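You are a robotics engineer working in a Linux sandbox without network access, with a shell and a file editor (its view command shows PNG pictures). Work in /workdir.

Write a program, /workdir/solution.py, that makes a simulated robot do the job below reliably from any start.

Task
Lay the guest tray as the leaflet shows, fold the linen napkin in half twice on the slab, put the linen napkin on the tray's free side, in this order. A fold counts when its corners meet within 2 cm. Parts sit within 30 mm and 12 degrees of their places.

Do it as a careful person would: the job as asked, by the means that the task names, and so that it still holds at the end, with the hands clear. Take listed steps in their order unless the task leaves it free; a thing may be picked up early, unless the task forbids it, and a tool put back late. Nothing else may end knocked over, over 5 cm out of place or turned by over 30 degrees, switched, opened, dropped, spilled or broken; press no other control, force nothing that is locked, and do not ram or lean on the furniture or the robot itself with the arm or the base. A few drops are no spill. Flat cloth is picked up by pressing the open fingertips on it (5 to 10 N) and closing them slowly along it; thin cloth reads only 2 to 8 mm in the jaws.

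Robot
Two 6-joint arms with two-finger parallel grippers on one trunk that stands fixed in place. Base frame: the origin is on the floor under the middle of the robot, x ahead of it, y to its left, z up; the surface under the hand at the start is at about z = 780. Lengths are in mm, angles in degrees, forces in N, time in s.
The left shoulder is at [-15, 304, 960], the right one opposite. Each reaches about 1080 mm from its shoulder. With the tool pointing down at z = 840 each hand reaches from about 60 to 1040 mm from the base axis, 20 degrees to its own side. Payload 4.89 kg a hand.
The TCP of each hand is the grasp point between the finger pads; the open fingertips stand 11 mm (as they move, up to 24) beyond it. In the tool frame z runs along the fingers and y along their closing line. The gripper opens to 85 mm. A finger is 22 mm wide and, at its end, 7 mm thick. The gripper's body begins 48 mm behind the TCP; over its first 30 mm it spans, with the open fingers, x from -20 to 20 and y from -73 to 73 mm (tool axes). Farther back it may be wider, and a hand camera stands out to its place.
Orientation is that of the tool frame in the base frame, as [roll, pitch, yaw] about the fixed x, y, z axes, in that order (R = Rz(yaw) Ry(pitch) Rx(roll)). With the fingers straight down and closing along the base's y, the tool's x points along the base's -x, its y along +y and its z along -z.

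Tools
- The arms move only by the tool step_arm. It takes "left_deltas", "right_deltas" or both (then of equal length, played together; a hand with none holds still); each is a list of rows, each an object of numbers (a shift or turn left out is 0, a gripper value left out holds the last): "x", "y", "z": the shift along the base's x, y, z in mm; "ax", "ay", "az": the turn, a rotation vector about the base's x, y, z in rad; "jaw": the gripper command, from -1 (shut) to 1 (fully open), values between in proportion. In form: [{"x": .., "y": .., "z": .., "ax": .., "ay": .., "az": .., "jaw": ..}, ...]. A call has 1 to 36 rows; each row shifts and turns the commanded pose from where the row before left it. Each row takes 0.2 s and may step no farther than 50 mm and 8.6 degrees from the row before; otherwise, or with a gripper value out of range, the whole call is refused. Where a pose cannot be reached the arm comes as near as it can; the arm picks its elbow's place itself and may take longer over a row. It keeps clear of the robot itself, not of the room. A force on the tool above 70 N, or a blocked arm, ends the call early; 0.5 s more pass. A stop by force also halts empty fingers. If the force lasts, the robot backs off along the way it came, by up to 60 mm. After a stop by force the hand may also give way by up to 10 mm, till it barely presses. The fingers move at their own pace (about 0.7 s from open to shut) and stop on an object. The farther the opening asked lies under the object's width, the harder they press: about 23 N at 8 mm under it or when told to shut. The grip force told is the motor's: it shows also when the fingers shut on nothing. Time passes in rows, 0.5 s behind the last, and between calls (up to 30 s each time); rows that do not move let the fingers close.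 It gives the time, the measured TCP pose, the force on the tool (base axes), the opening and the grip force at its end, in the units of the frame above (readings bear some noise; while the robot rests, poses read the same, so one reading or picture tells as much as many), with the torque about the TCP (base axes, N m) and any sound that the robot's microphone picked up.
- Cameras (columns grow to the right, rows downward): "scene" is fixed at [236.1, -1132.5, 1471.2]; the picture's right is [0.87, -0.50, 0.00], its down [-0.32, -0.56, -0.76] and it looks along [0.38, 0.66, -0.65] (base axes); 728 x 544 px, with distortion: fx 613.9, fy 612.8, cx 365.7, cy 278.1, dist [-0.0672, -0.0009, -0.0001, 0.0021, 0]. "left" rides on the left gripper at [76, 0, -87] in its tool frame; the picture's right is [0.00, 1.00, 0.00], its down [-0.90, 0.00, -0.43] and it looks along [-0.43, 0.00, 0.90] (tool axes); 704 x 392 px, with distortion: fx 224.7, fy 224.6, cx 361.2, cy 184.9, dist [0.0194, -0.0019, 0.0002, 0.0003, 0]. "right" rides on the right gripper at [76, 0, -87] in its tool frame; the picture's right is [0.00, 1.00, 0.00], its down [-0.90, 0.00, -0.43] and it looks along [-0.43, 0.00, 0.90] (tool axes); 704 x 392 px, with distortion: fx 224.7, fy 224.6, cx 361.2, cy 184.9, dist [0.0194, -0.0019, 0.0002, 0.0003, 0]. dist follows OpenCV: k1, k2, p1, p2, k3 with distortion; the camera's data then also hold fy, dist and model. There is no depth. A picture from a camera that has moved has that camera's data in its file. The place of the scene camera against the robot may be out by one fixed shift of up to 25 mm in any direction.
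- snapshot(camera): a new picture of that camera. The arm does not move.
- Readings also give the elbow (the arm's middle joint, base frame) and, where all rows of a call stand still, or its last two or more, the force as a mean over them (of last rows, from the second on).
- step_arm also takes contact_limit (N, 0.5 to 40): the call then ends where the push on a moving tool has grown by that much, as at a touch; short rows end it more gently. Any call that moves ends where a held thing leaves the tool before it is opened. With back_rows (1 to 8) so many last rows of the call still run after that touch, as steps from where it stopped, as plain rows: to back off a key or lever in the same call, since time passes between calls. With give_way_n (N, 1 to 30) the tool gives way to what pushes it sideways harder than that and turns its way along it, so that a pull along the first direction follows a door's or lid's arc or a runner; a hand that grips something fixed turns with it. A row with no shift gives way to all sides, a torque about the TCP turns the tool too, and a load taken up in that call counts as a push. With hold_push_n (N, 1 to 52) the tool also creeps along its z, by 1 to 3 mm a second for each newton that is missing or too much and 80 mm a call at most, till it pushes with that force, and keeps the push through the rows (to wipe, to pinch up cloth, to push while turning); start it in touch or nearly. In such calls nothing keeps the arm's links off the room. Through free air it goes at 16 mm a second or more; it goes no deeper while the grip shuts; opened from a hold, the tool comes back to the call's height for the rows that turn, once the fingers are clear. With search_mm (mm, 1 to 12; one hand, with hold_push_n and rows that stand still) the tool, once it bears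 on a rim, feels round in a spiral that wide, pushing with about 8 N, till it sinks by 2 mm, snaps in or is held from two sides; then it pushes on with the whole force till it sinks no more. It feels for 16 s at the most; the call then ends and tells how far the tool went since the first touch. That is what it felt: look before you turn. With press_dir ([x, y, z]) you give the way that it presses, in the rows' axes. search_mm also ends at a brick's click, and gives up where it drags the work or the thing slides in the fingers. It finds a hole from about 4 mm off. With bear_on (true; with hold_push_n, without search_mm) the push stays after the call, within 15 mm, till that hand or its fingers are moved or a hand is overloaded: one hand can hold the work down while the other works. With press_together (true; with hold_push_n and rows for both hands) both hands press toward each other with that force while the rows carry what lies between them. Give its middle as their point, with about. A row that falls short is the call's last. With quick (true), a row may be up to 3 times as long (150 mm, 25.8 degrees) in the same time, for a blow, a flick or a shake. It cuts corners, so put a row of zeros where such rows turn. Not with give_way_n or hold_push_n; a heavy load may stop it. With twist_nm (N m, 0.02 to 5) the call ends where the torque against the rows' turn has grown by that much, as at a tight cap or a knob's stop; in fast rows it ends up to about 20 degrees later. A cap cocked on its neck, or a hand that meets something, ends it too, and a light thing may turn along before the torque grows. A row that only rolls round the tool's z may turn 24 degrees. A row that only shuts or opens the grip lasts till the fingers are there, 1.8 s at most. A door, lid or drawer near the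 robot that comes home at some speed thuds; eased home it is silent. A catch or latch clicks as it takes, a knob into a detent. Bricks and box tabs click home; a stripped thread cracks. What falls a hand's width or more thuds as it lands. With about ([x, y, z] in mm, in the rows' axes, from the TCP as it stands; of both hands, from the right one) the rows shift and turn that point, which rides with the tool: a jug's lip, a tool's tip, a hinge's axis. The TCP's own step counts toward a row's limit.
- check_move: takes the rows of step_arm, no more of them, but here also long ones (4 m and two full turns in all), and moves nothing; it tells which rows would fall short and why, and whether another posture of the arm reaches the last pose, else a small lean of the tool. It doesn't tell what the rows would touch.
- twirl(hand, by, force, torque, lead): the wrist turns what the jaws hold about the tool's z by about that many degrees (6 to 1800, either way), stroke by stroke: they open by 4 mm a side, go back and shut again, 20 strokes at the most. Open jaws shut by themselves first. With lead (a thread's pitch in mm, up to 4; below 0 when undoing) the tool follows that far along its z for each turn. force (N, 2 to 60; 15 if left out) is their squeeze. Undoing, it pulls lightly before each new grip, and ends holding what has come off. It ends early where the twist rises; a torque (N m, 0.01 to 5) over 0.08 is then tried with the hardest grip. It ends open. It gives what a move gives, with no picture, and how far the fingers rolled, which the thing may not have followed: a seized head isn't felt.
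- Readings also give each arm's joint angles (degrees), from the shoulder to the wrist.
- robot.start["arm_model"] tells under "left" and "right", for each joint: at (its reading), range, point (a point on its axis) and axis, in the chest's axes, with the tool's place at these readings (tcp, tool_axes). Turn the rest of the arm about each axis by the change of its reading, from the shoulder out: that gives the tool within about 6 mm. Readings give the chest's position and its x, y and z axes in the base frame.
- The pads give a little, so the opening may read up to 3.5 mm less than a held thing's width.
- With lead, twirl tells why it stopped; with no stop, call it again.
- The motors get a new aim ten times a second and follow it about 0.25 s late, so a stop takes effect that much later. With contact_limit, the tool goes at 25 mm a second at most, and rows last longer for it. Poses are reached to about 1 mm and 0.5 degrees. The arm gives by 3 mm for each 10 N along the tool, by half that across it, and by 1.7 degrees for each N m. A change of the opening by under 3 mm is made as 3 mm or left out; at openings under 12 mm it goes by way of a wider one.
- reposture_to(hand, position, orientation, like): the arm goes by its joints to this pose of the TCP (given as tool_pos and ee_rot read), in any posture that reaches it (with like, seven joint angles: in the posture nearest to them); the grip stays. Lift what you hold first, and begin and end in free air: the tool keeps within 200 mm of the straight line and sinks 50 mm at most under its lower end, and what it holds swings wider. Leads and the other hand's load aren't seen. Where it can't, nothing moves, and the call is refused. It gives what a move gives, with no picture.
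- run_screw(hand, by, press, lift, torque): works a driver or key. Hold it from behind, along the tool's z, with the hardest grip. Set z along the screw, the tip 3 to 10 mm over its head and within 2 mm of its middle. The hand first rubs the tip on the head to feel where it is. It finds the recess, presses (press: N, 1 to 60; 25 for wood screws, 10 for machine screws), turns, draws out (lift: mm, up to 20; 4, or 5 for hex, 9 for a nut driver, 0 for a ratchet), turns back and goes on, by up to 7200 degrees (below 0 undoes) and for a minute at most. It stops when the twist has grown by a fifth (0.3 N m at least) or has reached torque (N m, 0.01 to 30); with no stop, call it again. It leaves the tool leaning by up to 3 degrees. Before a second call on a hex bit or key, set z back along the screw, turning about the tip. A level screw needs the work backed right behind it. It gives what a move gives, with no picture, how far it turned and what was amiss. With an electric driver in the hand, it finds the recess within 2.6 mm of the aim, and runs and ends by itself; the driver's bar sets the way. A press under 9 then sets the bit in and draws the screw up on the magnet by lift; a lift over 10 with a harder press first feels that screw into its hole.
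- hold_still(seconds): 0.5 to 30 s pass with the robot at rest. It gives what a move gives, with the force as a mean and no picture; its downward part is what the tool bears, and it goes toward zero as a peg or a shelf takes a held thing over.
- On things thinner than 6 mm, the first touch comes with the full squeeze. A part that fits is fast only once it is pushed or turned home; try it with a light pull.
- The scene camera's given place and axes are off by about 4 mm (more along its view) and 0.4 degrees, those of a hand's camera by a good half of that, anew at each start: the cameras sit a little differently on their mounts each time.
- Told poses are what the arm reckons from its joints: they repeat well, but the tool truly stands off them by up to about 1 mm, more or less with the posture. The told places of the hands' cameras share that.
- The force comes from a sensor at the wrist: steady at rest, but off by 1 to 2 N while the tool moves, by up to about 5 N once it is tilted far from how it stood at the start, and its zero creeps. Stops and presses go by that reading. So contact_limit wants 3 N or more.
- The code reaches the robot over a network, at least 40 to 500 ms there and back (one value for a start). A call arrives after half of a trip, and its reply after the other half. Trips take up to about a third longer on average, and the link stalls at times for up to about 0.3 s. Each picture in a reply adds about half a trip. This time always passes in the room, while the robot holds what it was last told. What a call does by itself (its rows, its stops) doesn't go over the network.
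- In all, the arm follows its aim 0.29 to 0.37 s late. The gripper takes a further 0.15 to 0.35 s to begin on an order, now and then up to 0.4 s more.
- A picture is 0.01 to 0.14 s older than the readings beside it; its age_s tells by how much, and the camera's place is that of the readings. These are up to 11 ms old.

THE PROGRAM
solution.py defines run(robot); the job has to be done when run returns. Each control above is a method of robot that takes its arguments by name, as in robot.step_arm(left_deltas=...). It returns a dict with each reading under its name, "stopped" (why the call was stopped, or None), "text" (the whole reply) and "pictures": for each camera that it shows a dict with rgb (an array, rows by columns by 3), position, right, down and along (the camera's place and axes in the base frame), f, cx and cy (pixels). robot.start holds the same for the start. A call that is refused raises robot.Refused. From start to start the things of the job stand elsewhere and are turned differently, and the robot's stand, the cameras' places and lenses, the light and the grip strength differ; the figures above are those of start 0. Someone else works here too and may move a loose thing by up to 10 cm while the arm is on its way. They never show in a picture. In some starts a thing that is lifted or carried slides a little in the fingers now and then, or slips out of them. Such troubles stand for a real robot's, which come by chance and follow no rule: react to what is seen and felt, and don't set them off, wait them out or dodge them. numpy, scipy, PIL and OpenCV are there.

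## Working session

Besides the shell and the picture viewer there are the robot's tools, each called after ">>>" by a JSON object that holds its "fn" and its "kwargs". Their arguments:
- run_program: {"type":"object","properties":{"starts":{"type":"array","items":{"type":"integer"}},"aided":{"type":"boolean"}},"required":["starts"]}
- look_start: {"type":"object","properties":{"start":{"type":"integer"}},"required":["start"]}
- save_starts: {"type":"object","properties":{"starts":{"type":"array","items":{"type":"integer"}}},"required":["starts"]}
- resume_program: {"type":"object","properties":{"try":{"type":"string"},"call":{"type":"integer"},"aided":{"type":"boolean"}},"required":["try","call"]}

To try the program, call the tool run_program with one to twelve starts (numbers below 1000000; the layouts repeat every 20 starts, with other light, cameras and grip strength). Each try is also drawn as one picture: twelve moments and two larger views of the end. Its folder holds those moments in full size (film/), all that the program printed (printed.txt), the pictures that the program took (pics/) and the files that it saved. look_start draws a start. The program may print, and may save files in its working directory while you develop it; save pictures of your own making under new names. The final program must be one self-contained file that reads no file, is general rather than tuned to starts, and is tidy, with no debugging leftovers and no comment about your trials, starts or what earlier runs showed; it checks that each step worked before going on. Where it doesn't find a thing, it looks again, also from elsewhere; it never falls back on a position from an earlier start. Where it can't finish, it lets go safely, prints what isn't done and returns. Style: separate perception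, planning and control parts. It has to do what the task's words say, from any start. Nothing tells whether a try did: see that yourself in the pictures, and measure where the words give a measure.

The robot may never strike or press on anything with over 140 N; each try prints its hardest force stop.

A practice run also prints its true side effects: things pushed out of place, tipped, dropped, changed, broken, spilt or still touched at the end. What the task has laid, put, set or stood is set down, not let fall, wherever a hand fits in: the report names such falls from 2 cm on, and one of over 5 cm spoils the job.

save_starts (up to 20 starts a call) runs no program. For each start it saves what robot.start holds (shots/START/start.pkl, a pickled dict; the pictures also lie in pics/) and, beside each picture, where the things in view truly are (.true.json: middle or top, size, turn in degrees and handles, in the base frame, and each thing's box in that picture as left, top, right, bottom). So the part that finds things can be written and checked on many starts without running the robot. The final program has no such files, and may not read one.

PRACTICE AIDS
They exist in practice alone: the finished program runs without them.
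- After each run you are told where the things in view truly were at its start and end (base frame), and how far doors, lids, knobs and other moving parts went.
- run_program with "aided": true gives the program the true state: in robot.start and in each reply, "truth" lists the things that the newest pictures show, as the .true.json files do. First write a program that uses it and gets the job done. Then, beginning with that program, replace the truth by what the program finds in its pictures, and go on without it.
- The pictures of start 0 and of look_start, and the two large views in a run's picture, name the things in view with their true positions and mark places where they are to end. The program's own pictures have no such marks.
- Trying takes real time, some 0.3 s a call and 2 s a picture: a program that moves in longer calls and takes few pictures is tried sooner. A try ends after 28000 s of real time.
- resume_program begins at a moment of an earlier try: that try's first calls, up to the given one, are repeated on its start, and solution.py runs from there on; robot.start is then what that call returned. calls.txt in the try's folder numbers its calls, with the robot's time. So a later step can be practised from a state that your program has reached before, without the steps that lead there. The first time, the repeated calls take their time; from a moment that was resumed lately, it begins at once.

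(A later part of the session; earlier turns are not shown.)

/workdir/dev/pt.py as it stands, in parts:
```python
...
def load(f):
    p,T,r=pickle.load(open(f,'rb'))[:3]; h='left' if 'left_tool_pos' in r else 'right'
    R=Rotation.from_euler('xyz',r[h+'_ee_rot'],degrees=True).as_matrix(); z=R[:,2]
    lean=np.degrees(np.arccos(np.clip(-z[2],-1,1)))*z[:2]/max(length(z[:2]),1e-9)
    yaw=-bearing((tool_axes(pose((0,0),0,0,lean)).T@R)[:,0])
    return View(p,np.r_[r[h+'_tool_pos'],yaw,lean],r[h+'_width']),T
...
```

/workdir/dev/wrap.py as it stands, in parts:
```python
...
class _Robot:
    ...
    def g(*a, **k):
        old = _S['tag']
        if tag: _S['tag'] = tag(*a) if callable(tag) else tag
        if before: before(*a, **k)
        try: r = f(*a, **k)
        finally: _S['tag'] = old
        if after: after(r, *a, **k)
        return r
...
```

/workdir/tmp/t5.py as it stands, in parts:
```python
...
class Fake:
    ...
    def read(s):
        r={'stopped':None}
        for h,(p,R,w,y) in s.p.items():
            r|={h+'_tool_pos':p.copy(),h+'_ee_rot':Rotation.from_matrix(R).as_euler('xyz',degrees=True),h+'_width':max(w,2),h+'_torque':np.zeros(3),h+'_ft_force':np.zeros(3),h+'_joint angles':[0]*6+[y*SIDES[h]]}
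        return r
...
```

```bash
cd /workdir && cat > tmp/t42.py <<'E'
import pickle,sys,glob,numpy as np,re
from scipy.spatial.transform import Rotation
np.set_printoptions(linewidth=250,suppress=True)
def tw(a): return np.array([np.cos(np.radians(a)),np.sin(np.radians(a))])
S=lambda a:','.join(f'{x:.0f}' for x in a)
R=[]
for d in sorted(sum([glob.glob(f'runs/{b}_start*') for b in sys.argv[1:]],[])):
    try: ev=pickle.load(open(d+'/events.pkl','rb'))
    except: continue
    log=open(d+'/log.txt').read()
    if 'S2' in log.split('\n')[0]: continue
    for i,e in enumerate(ev):
        if e[1]!='DRAPE' or e[3]!='fold_again': continue
        D=e[4]; E=[]
        for x in ev[i+1:]:
            if x[1]!='fold_again': break
            E.append(x)
        f1=[x for x in ev[:i] if x[1]=='DRAPE' and x[3]=='fold_once'][-1]; j=ev.index(f1); C1=np.array(ev[j-1][3],float); D1=f1[4]
        mid1=np.mean([g[:2] for g in D1['grips'].values()],0)
        inner=((C1[:,:2]-mid1)@tw(D1['tail']))<0
        C0=np.array(ev[i-1][3],float); mid=np.mean([g[:2] for g in D['grips'].values()],0); ax=tw(D['tail'])
        end=np.sign((C0[:,:2]-mid)@ax)
        oh=min(D['grips'],key=lambda h:np.linalg.norm(np.array(D['grips'][h][:2])-C0[:,:2].mean(0)))
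        out=np.array(D['grips'][oh][:2])-mid; out/=np.linalg.norm(out)
        order=np.lexsort((inner,end))
        C=np.array(E[-1][3],float); u=tw(D['heading']); v=tw(D['heading']+90); v=v*np.sign(v@(C[:,:2].mean(0)-D['end']))
        Wd=np.linalg.norm(C[:,None]-C,axis=-1).max()
        if Wd>100: continue
        P=C0[order,:2]-mid
        ws=[x[2][oh][2] for x in E if oh in x[2]]; k=[n for n,w in enumerate(ws) if 66<w<71]
        k=k[-1] if k else 0
        hang=[x for x in E if len(x[2])==2 and x[2][oh][0][2]>930]
        hz=(hang[0][2][oh][0][2]-24-np.array(hang[0][3])[order,2]) if hang else []
        R.append((Wd,f"{d[5:8]} {d[-3:]} {oh[0]} W{Wd:3.0f} id {S(order)} pre len {S(abs(P@ax))} out {S(P@out)} z {S(C0[order,2]-780)} | w {','.join(map(str,ws[k+2:k+7]))} | hang {S(hz)} | u {S((-(C[:,:2]-D['end'])@u)[order])} v {S(((C[:,:2]-D['end'])@v)[order])} z {S(C[order,2]-780)}"))
for _,l in sorted(R): print(l)
E
python tmp/t42.py 074 077 078 079
```

```text
078 129 l W  6 id 1,0,2,3 pre len 139,139,135,138 out 67,67,72,70 z 2,1,1,1 | w 10.8,5.3,4.7,4.7,4.7 | hang 110,112,103,110 | u 106,110,108,112 v 69,69,70,68 z 1,2,4,3
077 115 l W  7 id 2,1,3,0 pre len 138,136,137,135 out 69,65,69,69 z 1,1,3,1 | w 12.0,4.8,4.8,4.8,4.8 | hang 109,109,105,109 | u 105,109,108,108 v 70,64,69,70 z 1,2,6,3
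077 116 l W  8 id 1,0,2,3 pre len 138,137,136,138 out 67,66,68,67 z 4,1,1,1 | w 12.7,4.4,4.4,3.9,3.9 | hang 106,110,102,109 | u 102,108,105,110 v 69,66,70,68 z 1,1,2,2
074 t98 l W  8 id 0,3,1,2 pre len 137,132,137,139 out 71,69,70,69 z 4,2,3,2 | w 13.3,4.3,4.3,4.0,4.0 | hang 108,106,104,110 | u 103,106,109,111 v 75,71,71,73 z 1,2,4,3
074 102 l W  9 id 1,0,2,3 pre len 132,140,137,136 out 67,65,69,69 z 3,1,1,1 | w 12.2,4.6,4.2,4.2,4.2 | hang 105,111,104,107 | u 101,110,108,110 v 70,70,70,69 z 1,1,3,2
078 128 r W 10 id 0,1,3,2 pre len 139,129,136,138 out 67,64,66,65 z 1,1,7,3 | w 12.0,6.0,4.8,4.4,4.8 | hang 110,108,99,107 | u 104,106,102,108 v 70,62,68,66 z 1,2,9,5
078 123 l W 10 id 1,0,2,3 pre len 133,140,137,138 out 67,69,68,66 z 4,1,2,1 | w 10.8,4.0,4.0,4.0,4.0 | hang 102,110,103,109 | u 100,109,108,110 v 70,70,68,67 z 1,1,4,1
079 136 r W 10 id 0,1,3,2 pre len 139,133,136,141 out 68,65,67,63 z 2,1,4,1 | w 12.8,6.1,4.0,4.0,4.0 | hang 110,111,102,113 | u 104,108,106,113 v 69,65,67,64 z 1,2,7,3
078 120 l W 11 id 1,0,2,3 pre len 137,139,131,136 out 52,65,65,62 z 4,1,1,1 | w 11.2,4.0,4.0,4.0,4.0 | hang 105,111,101,110 | u 98,106,103,109 v 60,66,66,62 z 1,1,3,2
077 109 l W 11 id 0,3,1,2 pre len 134,136,133,137 out 66,66,66,64 z 1,1,4,4 | w 11.2,4.4,4.0,4.0,4.0 | hang 103,107,100,106 | u 97,104,103,106 v 74,67,67,69 z 2,5,8,7
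079 120 l W 12 id 1,0,2,3 pre len 135,139,136,138 out 62,65,68,65 z 2,1,4,1 | w 11.2,4.9,4.3,4.3,4.3 | hang 104,112,104,109 | u 101,110,108,112 v 68,67,69,64 z 1,1,8,1
074 105 r W 12 id 3,0,2,1 pre len 136,136,130,134 out 69,68,72,63 z 2,1,11,1 | w 11.6,5.9,4.0,4.0,4.0 | hang 111,115,102,107 | u 108,114,107,109 v 66,62,65,58 z 1,4,13,5
077 108 r W 12 id 2,3,1,0 pre len 138,139,129,137 out 67,64,61,66 z 7,7,2,1 | w 11.5,5.6,4.3,4.3,4.3 | hang 108,110,95,112 | u 102,108,101,111 v 71,66,60,67 z 1,1,6,4
077 117 r W 14 id 0,1,3,2 pre len 133,134,141,140 out 67,65,64,63 z 10,1,1,1 | w 10.8,5.9,4.9,4.9,4.9 | hang 102,110,104,111 | u 99,110,110,111 v 72,63,66,67 z 1,1,2,1
079 140 r W 15 id 0,3,1,2 pre len 135,131,132,138 out 65,64,64,67 z 4,2,8,1 | w 11.9,10.1,10.1,10.1,10.1 | hang 106,105,85,106 | u 96,101,99,111 v 67,57,68,68 z 1,1,10,1
079 138 l W 15 id 0,3,1,2 pre len 137,133,133,138 out 68,67,69,68 z 8,6,5,4 | w 10.8,3.2,3.2,2.9,2.9 | hang 107,106,93,105 | u 95,96,99,109 v 73,70,73,70 z 1,1,8,6
074 103 l W 15 id 1,0,2,3 pre len 131,140,137,136 out 67,67,64,66 z 3,1,2,1 | w 10.8,5.6,4.9,4.9,4.9 | hang 95,109,102,107 | u 96,110,108,110 v 71,67,64,65 z 1,1,4,1
078 121 r W 16 id 2,3,1,0 pre len 133,136,134,140 out 66,64,69,70 z 1,1,3,1 | w 12.0,4.8,4.8,4.8,4.8 | hang 100,109,101,108 | u 97,110,107,111 v 73,65,65,68 z 6,3,9,4
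077 111 r W 16 id 1,0,2,3 pre len 131,138,136,137 out 63,61,68,62 z 16,3,7,1 | w 10.8,3.7,3.2,3.2,3.2 | hang  | u 98,108,108,112 v 73,67,71,65 z 1,4,12,4
077 113 l W 16 id 0,1,3,2 pre len 136,135,135,136 out 65,66,65,63 z 3,3,8,1 | w 11.6,4.1,4.1,4.1,4.1 | hang 104,107,96,101 | u 100,108,106,106 v 69,63,66,67 z 1,1,15,1
078 130 l W 16 id 1,0,2,3 pre len 131,138,137,137 out 63,60,68,64 z 7,1,1,1 | w 10.8,5.1,3.6,3.6,3.6 | hang 107,117,104,116 | u 104,116,110,118 v 61,55,66,55 z 1,1,2,1
078 122 l W 17 id 1,0,2,3 pre len 136,136,137,130 out 60,63,66,64 z 10,1,11,2 | w 11.7,3.9,3.9,3.9,3.9 | hang 105,109,106,107 | u 100,106,111,108 v 61,58,65,63 z 1,1,13,3
074 t97 r W 19 id 2,3,1,0 pre len 133,136,135,141 out 66,64,65,64 z 11,10,5,1 | w 12.0,4.4,4.0,4.0,4.0 | hang 106,112,94,112 | u 101,111,96,112 v 66,64,74,67 z 1,1,6,7
078 124 l W 19 id 1,0,2,3 pre len 135,139,137,138 out 63,63,68,68 z 4,1,2,1 | w 10.8,6.0,3.7,3.7,3.7 | hang 108,113,102,118 | u 102,109,103,118 v 68,68,72,61 z 1,3,6,2
079 139 r W 19 id 2,3,1,0 pre len 135,134,126,141 out 63,60,59,63 z 1,1,8,5 | w 11.9,10.5,10.1,10.1,10.1 | hang 110,120,94,113 | u 105,115,103,117 v 64,53,67,64 z 6,3,10,9
079 126 l W 19 id 1,2,0,3 pre len 129,137,136,123 out 69,64,67,54 z 9,1,9,0 | w 11.5,4.8,4.8,4.5,4.5 | hang 96,107,102,98 | u 92,105,107,106 v 70,63,69,62 z 1,1,13,1
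079 134 l W 20 id 1,0,2,3 pre len 133,139,138,138 out 68,69,66,68 z 6,1,1,1 | w 11.2,7.2,3.6,3.6,3.6 | hang 93,109,95,103 | u 90,107,97,107 v 80,71,75,70 z 1,1,3,2
078 127 l W 20 id 1,0,2,3 pre len 132,135,139,139 out 68,65,67,65 z 8,1,4,1 | w 10.2,4.5,3.5,3.5,3.5 | hang 91,106,93,106 | u 90,105,94,108 v 77,65,79,69 z 1,1,2,3
077 119 r W 21 id 0,1,3,2 pre len 136,124,139,142 out 64,50,63,64 z 1,5,2,1 | w 10.8,4.7,4.7,4.7,4.7 | hang 111,103,104,112 | u 104,98,110,111 v 64,48,60,64 z 1,1,8,7
079 120 l W 21 id 3,2,0,1 pre len 133,139,118,138 out 66,66,63,61 z 4,4,1,3 | w 10.8,5.2,4.3,4.3,4.3 | hang 96,110,85,108 | u 95,109,90,111 v 71,65,65,64 z 1,1,4,7
074 t96 l W 22 id 1,0,2,3 pre len 137,135,131,137 out 43,72,69,64 z 4,1,5,1 | w 11.7,5.1,4.7,4.7,4.7 | hang 127,138,124,131 | u 124,135,129,134 v 6,22,25,19 z 1,3,11,4
078 122 r W 23 id 0,1,3,2 pre len 140,135,134,137 out 68,66,69,68 z 8,1,6,2 | w 11.3,5.5,3.1,3.1,3.1 | hang 119,120,112,128 | u 111,118,116,130 v 62,53,56,49 z 1,4,8,4
078 128 r W 25 id 3,0,2,1 pre len 135,136,136,133 out 63,64,68,62 z 8,1,1,2 | w 12.0,5.2,3.2,3.2,3.2 | hang 108,114,98,113 | u 102,115,110,121 v 63,55,68,48 z 1,2,1,3
079 138 l W 26 id 2,3,1,0 pre len 134,129,137,144 out 64,63,58,48 z 14,1,7,5 | w 11.2,3.2,3.2,3.2,3.2 | hang 103,103,97,113 | u 98,103,107,116 v 68,55,59,50 z 1,9,12,7
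079 132 l W 26 id 2,1,3,0 pre len 135,137,134,135 out 68,68,66,67 z 2,1,8,1 | w 11.5,4.5,3.1,3.1,3.1 | hang 97,98,91,106 | u 92,103,107,117 v 78,65,67,68 z 2,8,11,4
079 139 l W 27 id 1,0,2,3 pre len 135,138,137,136 out 69,65,68,64 z 6,1,5,5 | w 11.9,4.5,8.8,3.8,8.0 | hang 106,110,104,115 | u 102,106,110,119 v 73,68,69,55 z 1,10,11,13
079 137 r W 28 id 1,2,0,3 pre len 129,140,138,133 out 68,57,66,68 z 8,1,3,6 | w 11.7,7.2,6.9,6.3,6.3 | hang 89,106,98,104 | u 86,107,103,108 v 80,67,66,66 z 1,4,8,11
078 131 l W 28 id 0,3,1,2 pre len 138,132,131,139 out 70,61,64,62 z 12,11,12,13 | w 11.2,3.2,3.2,3.2,3.2 | hang 94,105,94,106 | u 87,104,95,103 v 83,66,67,66 z 4,1,17,20
079 137 r W 34 id 0,1,3,2 pre len 135,133,139,140 out 68,66,67,65 z 4,1,4,3 | w 12.0,3.6,3.6,3.6,3.6 | hang 93,106,101,118 | u 89,104,108,117 v 82,68,69,62 z 1,1,7,6
078 127 l W 34 id 1,0,2,3 pre len 134,141,138,135 out 67,66,69,66 z 4,1,1,1 | w 11.2,3.2,3.2,3.2,3.2 | hang 108,125,99,98 | u 103,124,100,98 v 66,55,77,76 z 1,1,1,1
077 119 r W 35 id 0,1,3,2 pre len 138,135,138,140 out 66,64,64,64 z 4,3,4,2 | w 11.9,4.0,3.2,3.2,3.2 | hang 104,121,99,114 | u 99,104,105,117 v 72,38,66,59 z 1,1,10,9
079 132 r W 37 id 0,1,3,2 pre len 134,119,137,139 out 66,51,65,62 z 1,0,4,4 | w 11.9,3.5,3.5,3.5,3.5 | hang 94,85,102,116 | u 89,83,110,119 v 78,58,63,56 z 9,4,4,9
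077 112 l W 38 id 1,0,2,3 pre len 134,140,139,138 out 70,67,70,65 z 3,1,1,1 | w 11.3,5.5,3.5,3.5,3.5 | hang 124,144,125,133 | u 120,145,127,139 v 51,22,51,30 z 1,1,1,3
079 126 r W 46 id 2,1,3,0 pre len 135,136,133,135 out 67,66,63,58 z 2,1,12,3 | w 11.5,3.5,3.5,3.5,3.5 | hang 89,103,95,115 | u 85,102,105,118 v 84,71,61,53 z 1,7,16,4
079 141 l W 48 id 1,0,2,3 pre len 136,140,136,136 out 67,65,69,67 z 4,1,2,2 | w 11.6,8.0,8.0,3.6,2.4 | hang 96,126,104,123 | u 89,126,107,126 v 81,51,70,49 z 1,4,3,5
078 130 l W 53 id 3,0,2,1 pre len 120,136,139,136 out 54,65,67,65 z 17,8,5,4 | w 10.4,13.7,8.7,4.4,4.0 | hang 82,108,105,108 | u 63,107,111,113 v 44,68,66,62 z 1,1,8,7
079 133 l W 55 id 3,2,0,1 pre len 143,130,129,140 out 40,72,69,58 z 4,3,8,7 | w 51.5,4.7,4.3,3.1,3.1 | hang 121,111,89,109 | u 116,105,94,109 v 32,62,82,74 z 1,1,8,7
079 134 r W 73 id 3,2,0,1 pre len 133,140,140,134 out 63,49,63,64 z 1,2,4,3 | w 11.2,9.2,9.2,2.9,2.0 | hang 104,134,108,136 | u 94,109,109,136 v 23,-23,49,1 z 2,11,1,8
```

```bash
cd /workdir && wc -l src/*.py && cat build.sh && cat dev/variants.py && cat src/h_napkin.py
```

```text
  104 src/a_common.py
  220 src/b_perception.py
  122 src/c_cloth_view.py
  246 src/d_planning.py
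  238 src/e_cloth_plan.py
  160 src/f_control.py
  234 src/g_tray.py
  337 src/h_napkin.py
 1661 total
#!/bin/bash
# ./build.sh          final file;  ./build.sh dev   with logging wrapper and dev/variants.py
cd /workdir; cat src/*.py > solution.py
if [ "$1" = dev ]; then cat dev/variants.py dev/exp.py dev/wrap.py >> solution.py; rm -f tmp/v/*; fi
python -m py_compile solution.py && wc -l solution.py
VARIANTS = [dict(ASKEW=False)]
RESUME, SNAP, AT, CAP, VIEWS = None, False, (392., 38.), 880, False
import os
AGAIN = 760
FAST = not os.getcwd().endswith(('120', '126'))


def _survey(s):
    T = s.arms.readings['truth']; cups = []
    for t in T:
        k = {v: k for k, v in _NAME.items()}.get(t['name']) or ('napkin' if 'napkin' in t['name'] else None)
        if not k or k == 'leaflet': continue
        c, y = np.array(t['centre'][:2]), t.get('yaw', 0)
        if k == 'cup': cups.append(Thing(k, c - 13.5 * towards(y), y))
        else: s.known[k] = Thing(k, c, y - 90 * (k == 'creamer') - 180 * (k == 'tray' and y > 0))
    s.known['cup 1'], s.known['cup 2'] = sorted(cups, key=lambda c: -c.xy[1])
    s.known['surroundings'] = replace(s.tray, kind='surroundings')
    s.find_leaflet()
    for h in HANDS: s.known['saucer'] = s.calibrate(h, s.known['saucer'])
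    for k in ('cup 2', 'creamer', 'tea cake', 'rice cake'): LEAFLET.pop(k)
if FAST: Table.survey = _survey


def _resume(robot):
    arms = Arms(robot); table = Table(arms)
    tray = Thing('tray', np.array([437., -347.]), -90)
    table.known = {'tray': tray, 'surroundings': replace(tray, kind='surroundings', xy=tray.xy + (0, 40)), 'leaflet': Thing('leaflet', np.array([778., -259.]), -95)}
    for n, (uv, t) in dict(LEAFLET).items(): table.known[n] = Thing(n.rstrip(' 12'), tray.point(*uv), -90 + t, 783)
    arms.camera_offsets = {'left': np.array([-1.3, -1.9, 0]), 'right': np.array([3, 1.9, 0])}
    napkin = Napkin(arms, table); napkin.spine = -90
    globals()[RESUME](napkin, *([] if napkin.look(np.array(AT), 330) else []))
# ---------------------------------------------------------------- the job: the napkin

# The time on the robot's clock after which the napkin is not taken up anew.
PATIENCE = 3000


class Napkin:
    """Spreads, folds and serves the napkin, and looks at it after every move."""

    def __init__(self, arms, table):
        self.arms, self.table = arms, table
        self.seen, self.draped, self.creased, self.setbacks = None, False, False, 0
        # The directions in which the cloth's own corners and the spine of its second fold lie.
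        self.corner_side, self.spine = 90, None

    @property
    def things(self):
        return self.table.things("napkin")

    @property
    def bench(self):
        return bench_of(self.table.tray)

    @property
    def leeway(self):
        """By how much the checks on the way ease, once much handling has wrinkled the cloth."""
        return np.clip(self.setbacks - 2, 0, 6)

    def look(self, xy, distance=400, **manner):
        table = self.table
        for _ in range(3):
            view = table.look_at(xy, distance, ahead=0.17, **manner)
            seen = napkin_silhouette(view, xy, 300, table.foot_at(xy, "napkin"), table.is_slab)
            if seen and seen.whole:
                break
            if not seen:
                table.overviews.clear()
                table.search_napkin(xy)
            xy, distance = seen.centre if seen else table.known["napkin"].xy, 470
        if not seen:
            raise Failure("the napkin is not to be seen")
        self.seen, table.known["napkin"] = seen, Thing("napkin", seen.centre)
        return seen

    def measure(self):
        """The napkin's rectangle from two opposite sides, which cancels the camera's offset."""
        (first, half), (second, other_half) = (self.look(self.seen.centre, 380, hand="left", yaw=yaw).rectangle()
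                                               for yaw in (90, -90))
        turn = first.turn + wrap(second.turn - first.turn, 90) / 2
        return replace(first, xy=(first.xy + second.xy) / 2, turn=turn), (half + other_half) / 2

    def curled_corners(self, limit):
        """The corners that stand up, as told by how far they shift between views from two sides."""
        box, half = self.seen.rectangle()
        along = 90 + wrap(box.turn, 90)
        views = [self.table.look_at(box.xy + aside * towards(along), 390, ahead=0.17, yaw=along - 90) for aside in (-190, 190)]
        seen = [napkin_silhouette(view, box.xy, 300, allowed=self.table.is_slab) for view in views]
        if not all(seen):
            return []
        parallax = (views[1].position - views[0].position)[:2] @ towards(along) / (views[0].position[2] - SLAB)
        heights = (seen[0].overhangs(along) - seen[1].overhangs(along)) * CORNER_SIGNS[:, 0] / parallax
        corners = corners_of(replace(box, turn=along), half if abs(wrap(box.turn - along, 180)) < 45 else half[::-1])
        return corners[heights > limit]

    def carry(self, drape, stretch=False):
        """Pinch, lift and lay the cloth. Returns the hands that laid it and still hold it."""
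        arms, hands = self.arms, list(drape.grips)

        def follow(way, **options):
            return arms.move({hand: [poses[hand] for poses in way] for hand in hands}, **options)

        def lift(way, step):
            """Cloth that slides in a grip ends the move early, but may still be held."""
            arrived = any(arms.holding(hands) and follow(way, step=step) for _ in range(2))
            arms.tighten(hands)
            return arrived and arms.holding(hands)

        if not arms.travel(drape.hover(SLAB + 70), self.things, drape.bite):
            return []
        follow([drape.hover(SLAB + 6)], step=20)
        if not (arms.gather(hands) if drape.bite == WIDE_BITE else arms.pinch(drape.slackening(), drape.bite)):
            return []
        more = -drape.slack
        if not lift(drape.lifting(more)[:1], 20):
            follow([drape.poses(drape.middle, SLAB + 12, 0, more)], step=20)
            return []
        if lift(drape.lifting(more)[1:], 30) and stretch:
            follow(drape.lifting(345 - drape.span)[-1:], step=1.6, contact_limit=3.5)
            more = length(fingertips(arms.pose(hands[0])) - fingertips(arms.pose(hands[1]))) - drape.span - 8
            follow(drape.lifting(more)[-1:])
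        for _ in hands:
            if not any(arms.holding([hand]) for hand in hands) or follow(drape.laying(more), step=22):
                break
        return [hand for hand in hands if arms.holding([hand])]

    def set_tips_down(self, hands, centre):
        """Set held tips down moving inward, and stroke them out, so that they are not tucked under."""
        paths, shifts = {}, {}
        for hand in hands:
            p = self.arms.pose(hand)
            tip, closing = fingertips(p), towards(p[3] + 90)
            out = closing * np.clip(1.5 * (closing @ towards(bearing(tip - centre))), -1, 1)
            lean = towards(p[3]) * (towards(p[3]) @ p[4:])
            paths[hand] = [tip_pose(tip - back * out, SLAB + z, p[3], lean) for back, z in ((0, 18), (14, 5))]
            shifts[hand] = 39 * out
        self.arms.move(paths, step=6)
        self.arms.smooth(shifts, 0, 50)

    def let_go(self, drape, laid):
        self.arms.withdraw(drape.grips, 35)
        if laid:
            self.draped, self.corner_side = True, drape.heading + 180
        self.look(drape.laid_centre if laid else self.seen.centre)

    def lay_out(self, drape):
        """Drape the cloth to open it. Returns the point at which the first hand has left its tip."""
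        holding = self.carry(drape, stretch=len(drape.grips) == 2)
        if holding:
            self.set_tips_down(holding, drape.laid_centre)
        else:
            self.arms.grip(drape.grips, 30)
            self.corner_side += 45
        tip = fingertips(self.arms.pose(next(iter(drape.grips))))
        self.let_go(drape, bool(holding))
        return tip

    def blunt_corners(self, limit):
        """The corners that the cloth does not fill to a point, each with how far it falls short."""
        corners = corners_of(*self.seen.rectangle())
        faults = self.seen.gaps(corners) + [(self.seen.bluntness(corner) - 20) / 4 for corner in corners]
        return [(corner, fault) for corner, fault in zip(corners, faults) if fault > limit]

    def stroke(self, corner, inset, opening):
        inward = bearing(self.seen.centre - corner)
        for hand, above in plan_stroke(corner + inset * towards(inward), inward, self.things).items():
            self.arms.travel({hand: above}, self.things, opening)
            self.arms.move({hand: [raised(above, -62)]}, step=20)
            self.arms.smooth({hand: max(inset - 42, 10) * towards(inward + 180)}, opening, 70, 6)
            self.arms.withdraw([hand], 30)

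    def brush(self, corner, depth):
        """Pass the shut fingertips outward just above the cloth, so that they lay a flap over, and press it."""
        inward = bearing(self.seen.centre - corner)
        for hand, above in plan_stroke(corner + (2 * depth + 14) * towards(inward), inward, self.things).items():
            low, outward = raised(above, -64), at_height(-towards(inward), 0.0)
            self.arms.travel({hand: above}, self.things, 0)
            self.arms.move({hand: [raised(low, 8)]}, step=20)
            self.arms.move({hand: [low, shifted(low, (depth + 26) * outward)]}, step=5, contact_limit=12)
            self.arms.press({hand: [row()]}, 5)
            self.arms.withdraw([hand], 30)

    def brush_flaps(self):
        corners = corners_of(*self.seen.rectangle())
        flaps = [(corner, gap) for corner, gap in zip(corners, self.seen.gaps(corners)) if 16 < gap < 55]
        for corner, gap in flaps:
            self.brush(corner, gap)
        if flaps:
            self.look(self.seen.centre)

    def iron(self):
        """Stroke the corners out and down; True if the napkin then lies flat and square."""
        self.brush_flaps()
        for inset, opening, limit in ((52, 0, 7), (40, 26, 9), (35, 0, 9)):
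            if not self.lies_open() or self.blunt_corners(28):
                return False
            corners = self.blunt_corners(limit)
            for corner, fault in corners:
                self.stroke(corner, max(inset, 2 * fault + 8), opening)
            if corners:
                self.look(self.seen.centre)
        curled = self.curled_corners(6) if self.is_square() else []
        for corner in curled:
            self.stroke(corner, 35, 0)
        if len(curled):
            self.look(self.seen.centre)
        return self.is_square()

    def has_shape(self, sides, under, over, gap, leeway=0):
        """Whether the napkin was last seen as a full rectangle with about these sides."""
        box, half = self.seen.rectangle()
        excess, gaps = 2 * half - sides, self.seen.gaps(corners_of(box, half))
        return max(-excess.min() - under, excess.max() - over, gaps.max() - gap) < leeway

    def is_square(self):
        return self.has_shape((NAPKIN, NAPKIN), 13, 12, 11, self.leeway) and not self.blunt_corners(11 + self.leeway / 4)

    def lies_open(self):
        return self.seen.area > 0.86 * NAPKIN ** 2 and self.seen.rectangle()[1][1] > NAPKIN / 2 - 12

    def is_doubled(self):
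        """Whether the plies of a fold that is to be undone still lie on each other."""
        sides = cv2.minAreaRect(self.seen.border.astype(np.float32))[1]
        return self.creased and min(sides) < 165 and self.seen.area > 0.7 * np.prod(sides)

    def next_drape(self, by_two_tips, doubled):
        """Open cloth that cannot be ironed is turned over; other cloth is taken where its own corners lie.

        Folded cloth is nipped by its top ply, and each time beside the crease that the last nip has left.
        """
        plan = self.bench, self.things
        tips = sorted(self.seen.tips(), key=lambda tip: tip.angle / 3 - tip.xy @ towards(self.corner_side))
        if self.is_doubled():
            tips = [replace(tip, xy=tip.xy + 14 * (doubled % 3) * towards(tip.inward)) for tip in tips]
            return replace(plan_hang(self.seen, tips, *plan), bite=NIP)
        return (self.lies_open() and plan_turning_over(self.seen, *plan)
                or by_two_tips and tips and plan_spread(self.seen, tips[0], *plan)
                or plan_hang(self.seen, tips, *plan))

    def spread(self):
        """Hang the napkin by tips until it lies open: what trails behind a drape is a true corner."""
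        spreads = doubled = 0
        while True:
            on_bench = self.draped and length(self.seen.centre - self.bench) < 150
            if on_bench and self.lies_open():
                if self.iron():
                    return
                spreads, self.setbacks = 0, self.setbacks + 1
            if self.arms.readings["clock"] > PATIENCE:
                raise Failure("the napkin does not lie open")
            by_two_tips = on_bench and spreads < (7 if self.seen.area > 0.6 * NAPKIN ** 2 else 4)
            drape, was_open = self.next_drape(by_two_tips, doubled), self.lies_open()
            spreads = spreads + 1 if len(drape.grips) == 2 else 0
            tip = self.lay_out(drape)
            if was_open and not self.lies_open():
                self.brush_flaps()
            doubled = doubled + 1 if self.is_doubled() else 0
            if doubled % 4:
                self.corner_side = bearing(tip - self.seen.centre)

    def fold_once(self):
        drape = plan_first_fold(*self.measure(), self.corner_side, self.bench, self.things)
        if not drape:
            self.draped = False
            return False
        holding, self.creased = self.carry(drape), True
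        self.arms.grip(HANDS, 30)
        self.let_go(drape, bool(holding))
        return len(holding) == 2 and self.has_shape((NAPKIN, NAPKIN / 2), 10, 8, 10, self.leeway / 2)

    def fold_again(self):
        self.table.check_tray()
        drape = plan_second_fold(*self.measure(), self.table.tray, self.things)
        if not drape:
            return False
        holding = self.carry(drape)
        self.arms.grip(HANDS, 20)
        self.arms.withdraw(HANDS, 50)
        if not holding:
            self.look(self.seen.centre)
            return False
        self.draped, self.spine = False, drape.heading
        self.corner_side = self.spine + 135 * np.sign(wrap(self.corner_side - self.spine))
        self.look_at_square(drape.laid_centre)
        return len(holding) == 2 and self.is_folded(8, 5.5)

    def look_at_square(self, xy):
        """The twice folded napkin, its turn pointing to its spine."""
        box, _ = self.look(xy, 230, hand="right", yaw=self.spine).rectangle()
        return replace(box, turn=self.spine + wrap(box.turn - self.spine, 90), foot=self.table.foot_at(box.xy, "napkin"))

    def is_folded(self, under, gap):
        """Plies that are out of register widen the square and leave gaps at its corners."""
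        return self.has_shape((NAPKIN / 2, NAPKIN / 2), under, 10, gap) and not self.blunt_corners(6.5)

    def tow(self, way, force):
        """Draw the napkin along the way by a pleat. Returns where its middle should then be."""
        arms, (grasp, *way) = self.arms, way
        arms.travel({"right": raised(grasp, 46)}, self.things, PLEAT)
        arms.move({"right": [grasp]}, step=15)
        if arms.pleat("right", force) and arms.haul("right", way):
            arms.smooth({"right": np.zeros(2)}, 12, PLEAT + 16, 6)
        else:
            arms.grip(["right"], 30)
        middle = fingertips(arms.pose("right")) - (NAPKIN / 4 - PLEAT_INSET) * towards(self.spine)
        arms.withdraw(["right"], 50)
        return middle

    def slide(self, first, last):
        arms = self.arms
        arms.travel({"right": raised(first, 46)}, self.things, BITE)
        arms.move({"right": [first]}, step=15)
        arms.press({"right": rows_between(in_steps([[first, last]], 6, 3)[0]) + [row()] * 2}, 5)
        arms.withdraw(["right"], 50)
        return self.table.tray.point(*FREE_SIDE)

    def flatten(self, square):
        """Stroke out what is left of the pleat; True if the napkin then lies neatly folded."""
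        arms, low = self.arms, plan_flattening(square, self.things)
        if low is None:
            return False
        arms.travel({"right": raised(low, 46)}, self.things, BITE)
        arms.move({"right": [low]}, step=15)
        arms.smooth({"right": np.zeros(2)}, BITE, PLEAT + 16, 6)
        arms.withdraw(["right"], 50)
        self.look_at_square(square.xy)
        return self.is_folded(12, 6.5)

    def serve(self):
        """Bring the folded napkin to the tray's free side; True if it lies there, still folded."""
        table, xy = self.table, self.seen.centre
        for attempt in range(6):
            table.check_tray()
            square = self.look_at_square(xy)
            off, askew = length(table.tray.local(square.xy) - FREE_SIDE), abs(wrap(square.turn - table.tray.turn))
            if off < 19 + attempt and askew < 8.5 + attempt / 2:
                return self.is_folded(8, 6.5) or self.flatten(square)
            plan = plan_slide if off < 80 else plan_tow
            way = self.has_shape((NAPKIN / 2, NAPKIN / 2), 20, 16, 16) and plan(square, table.tray, self.things)
            if not way:
                break
            xy = self.slide(*way) if plan is plan_slide else self.tow(way, 9 if attempt else 4.5)
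        return False

    def fold_and_serve(self):
        self.look(self.table.known["napkin"].xy, 360)
        for _ in range(12):
            self.spread()
            if self.fold_once() and self.fold_again() and self.serve():
                return
            self.setbacks += 1
        raise Failure("the napkin's corners do not meet")


def run(robot):
    arms = Arms(robot)
    table = Table(arms)
    steps = {"laying the tray": lambda: lay_tray(arms, table),
             "folding the napkin and putting it on the tray": Napkin(arms, table).fold_and_serve,
             "the last check of the tray": lambda: check_laid_tray(arms, table)}
    try:
        for name, step in list(steps.items()):
            step()
            del steps[name]
    except (Failure, robot.Refused) as trouble:
        print(f"Stopped: {trouble}. Not done: {'; '.join(steps)}.")
        arms.set_down()
    arms.travel({}, table.things())
```

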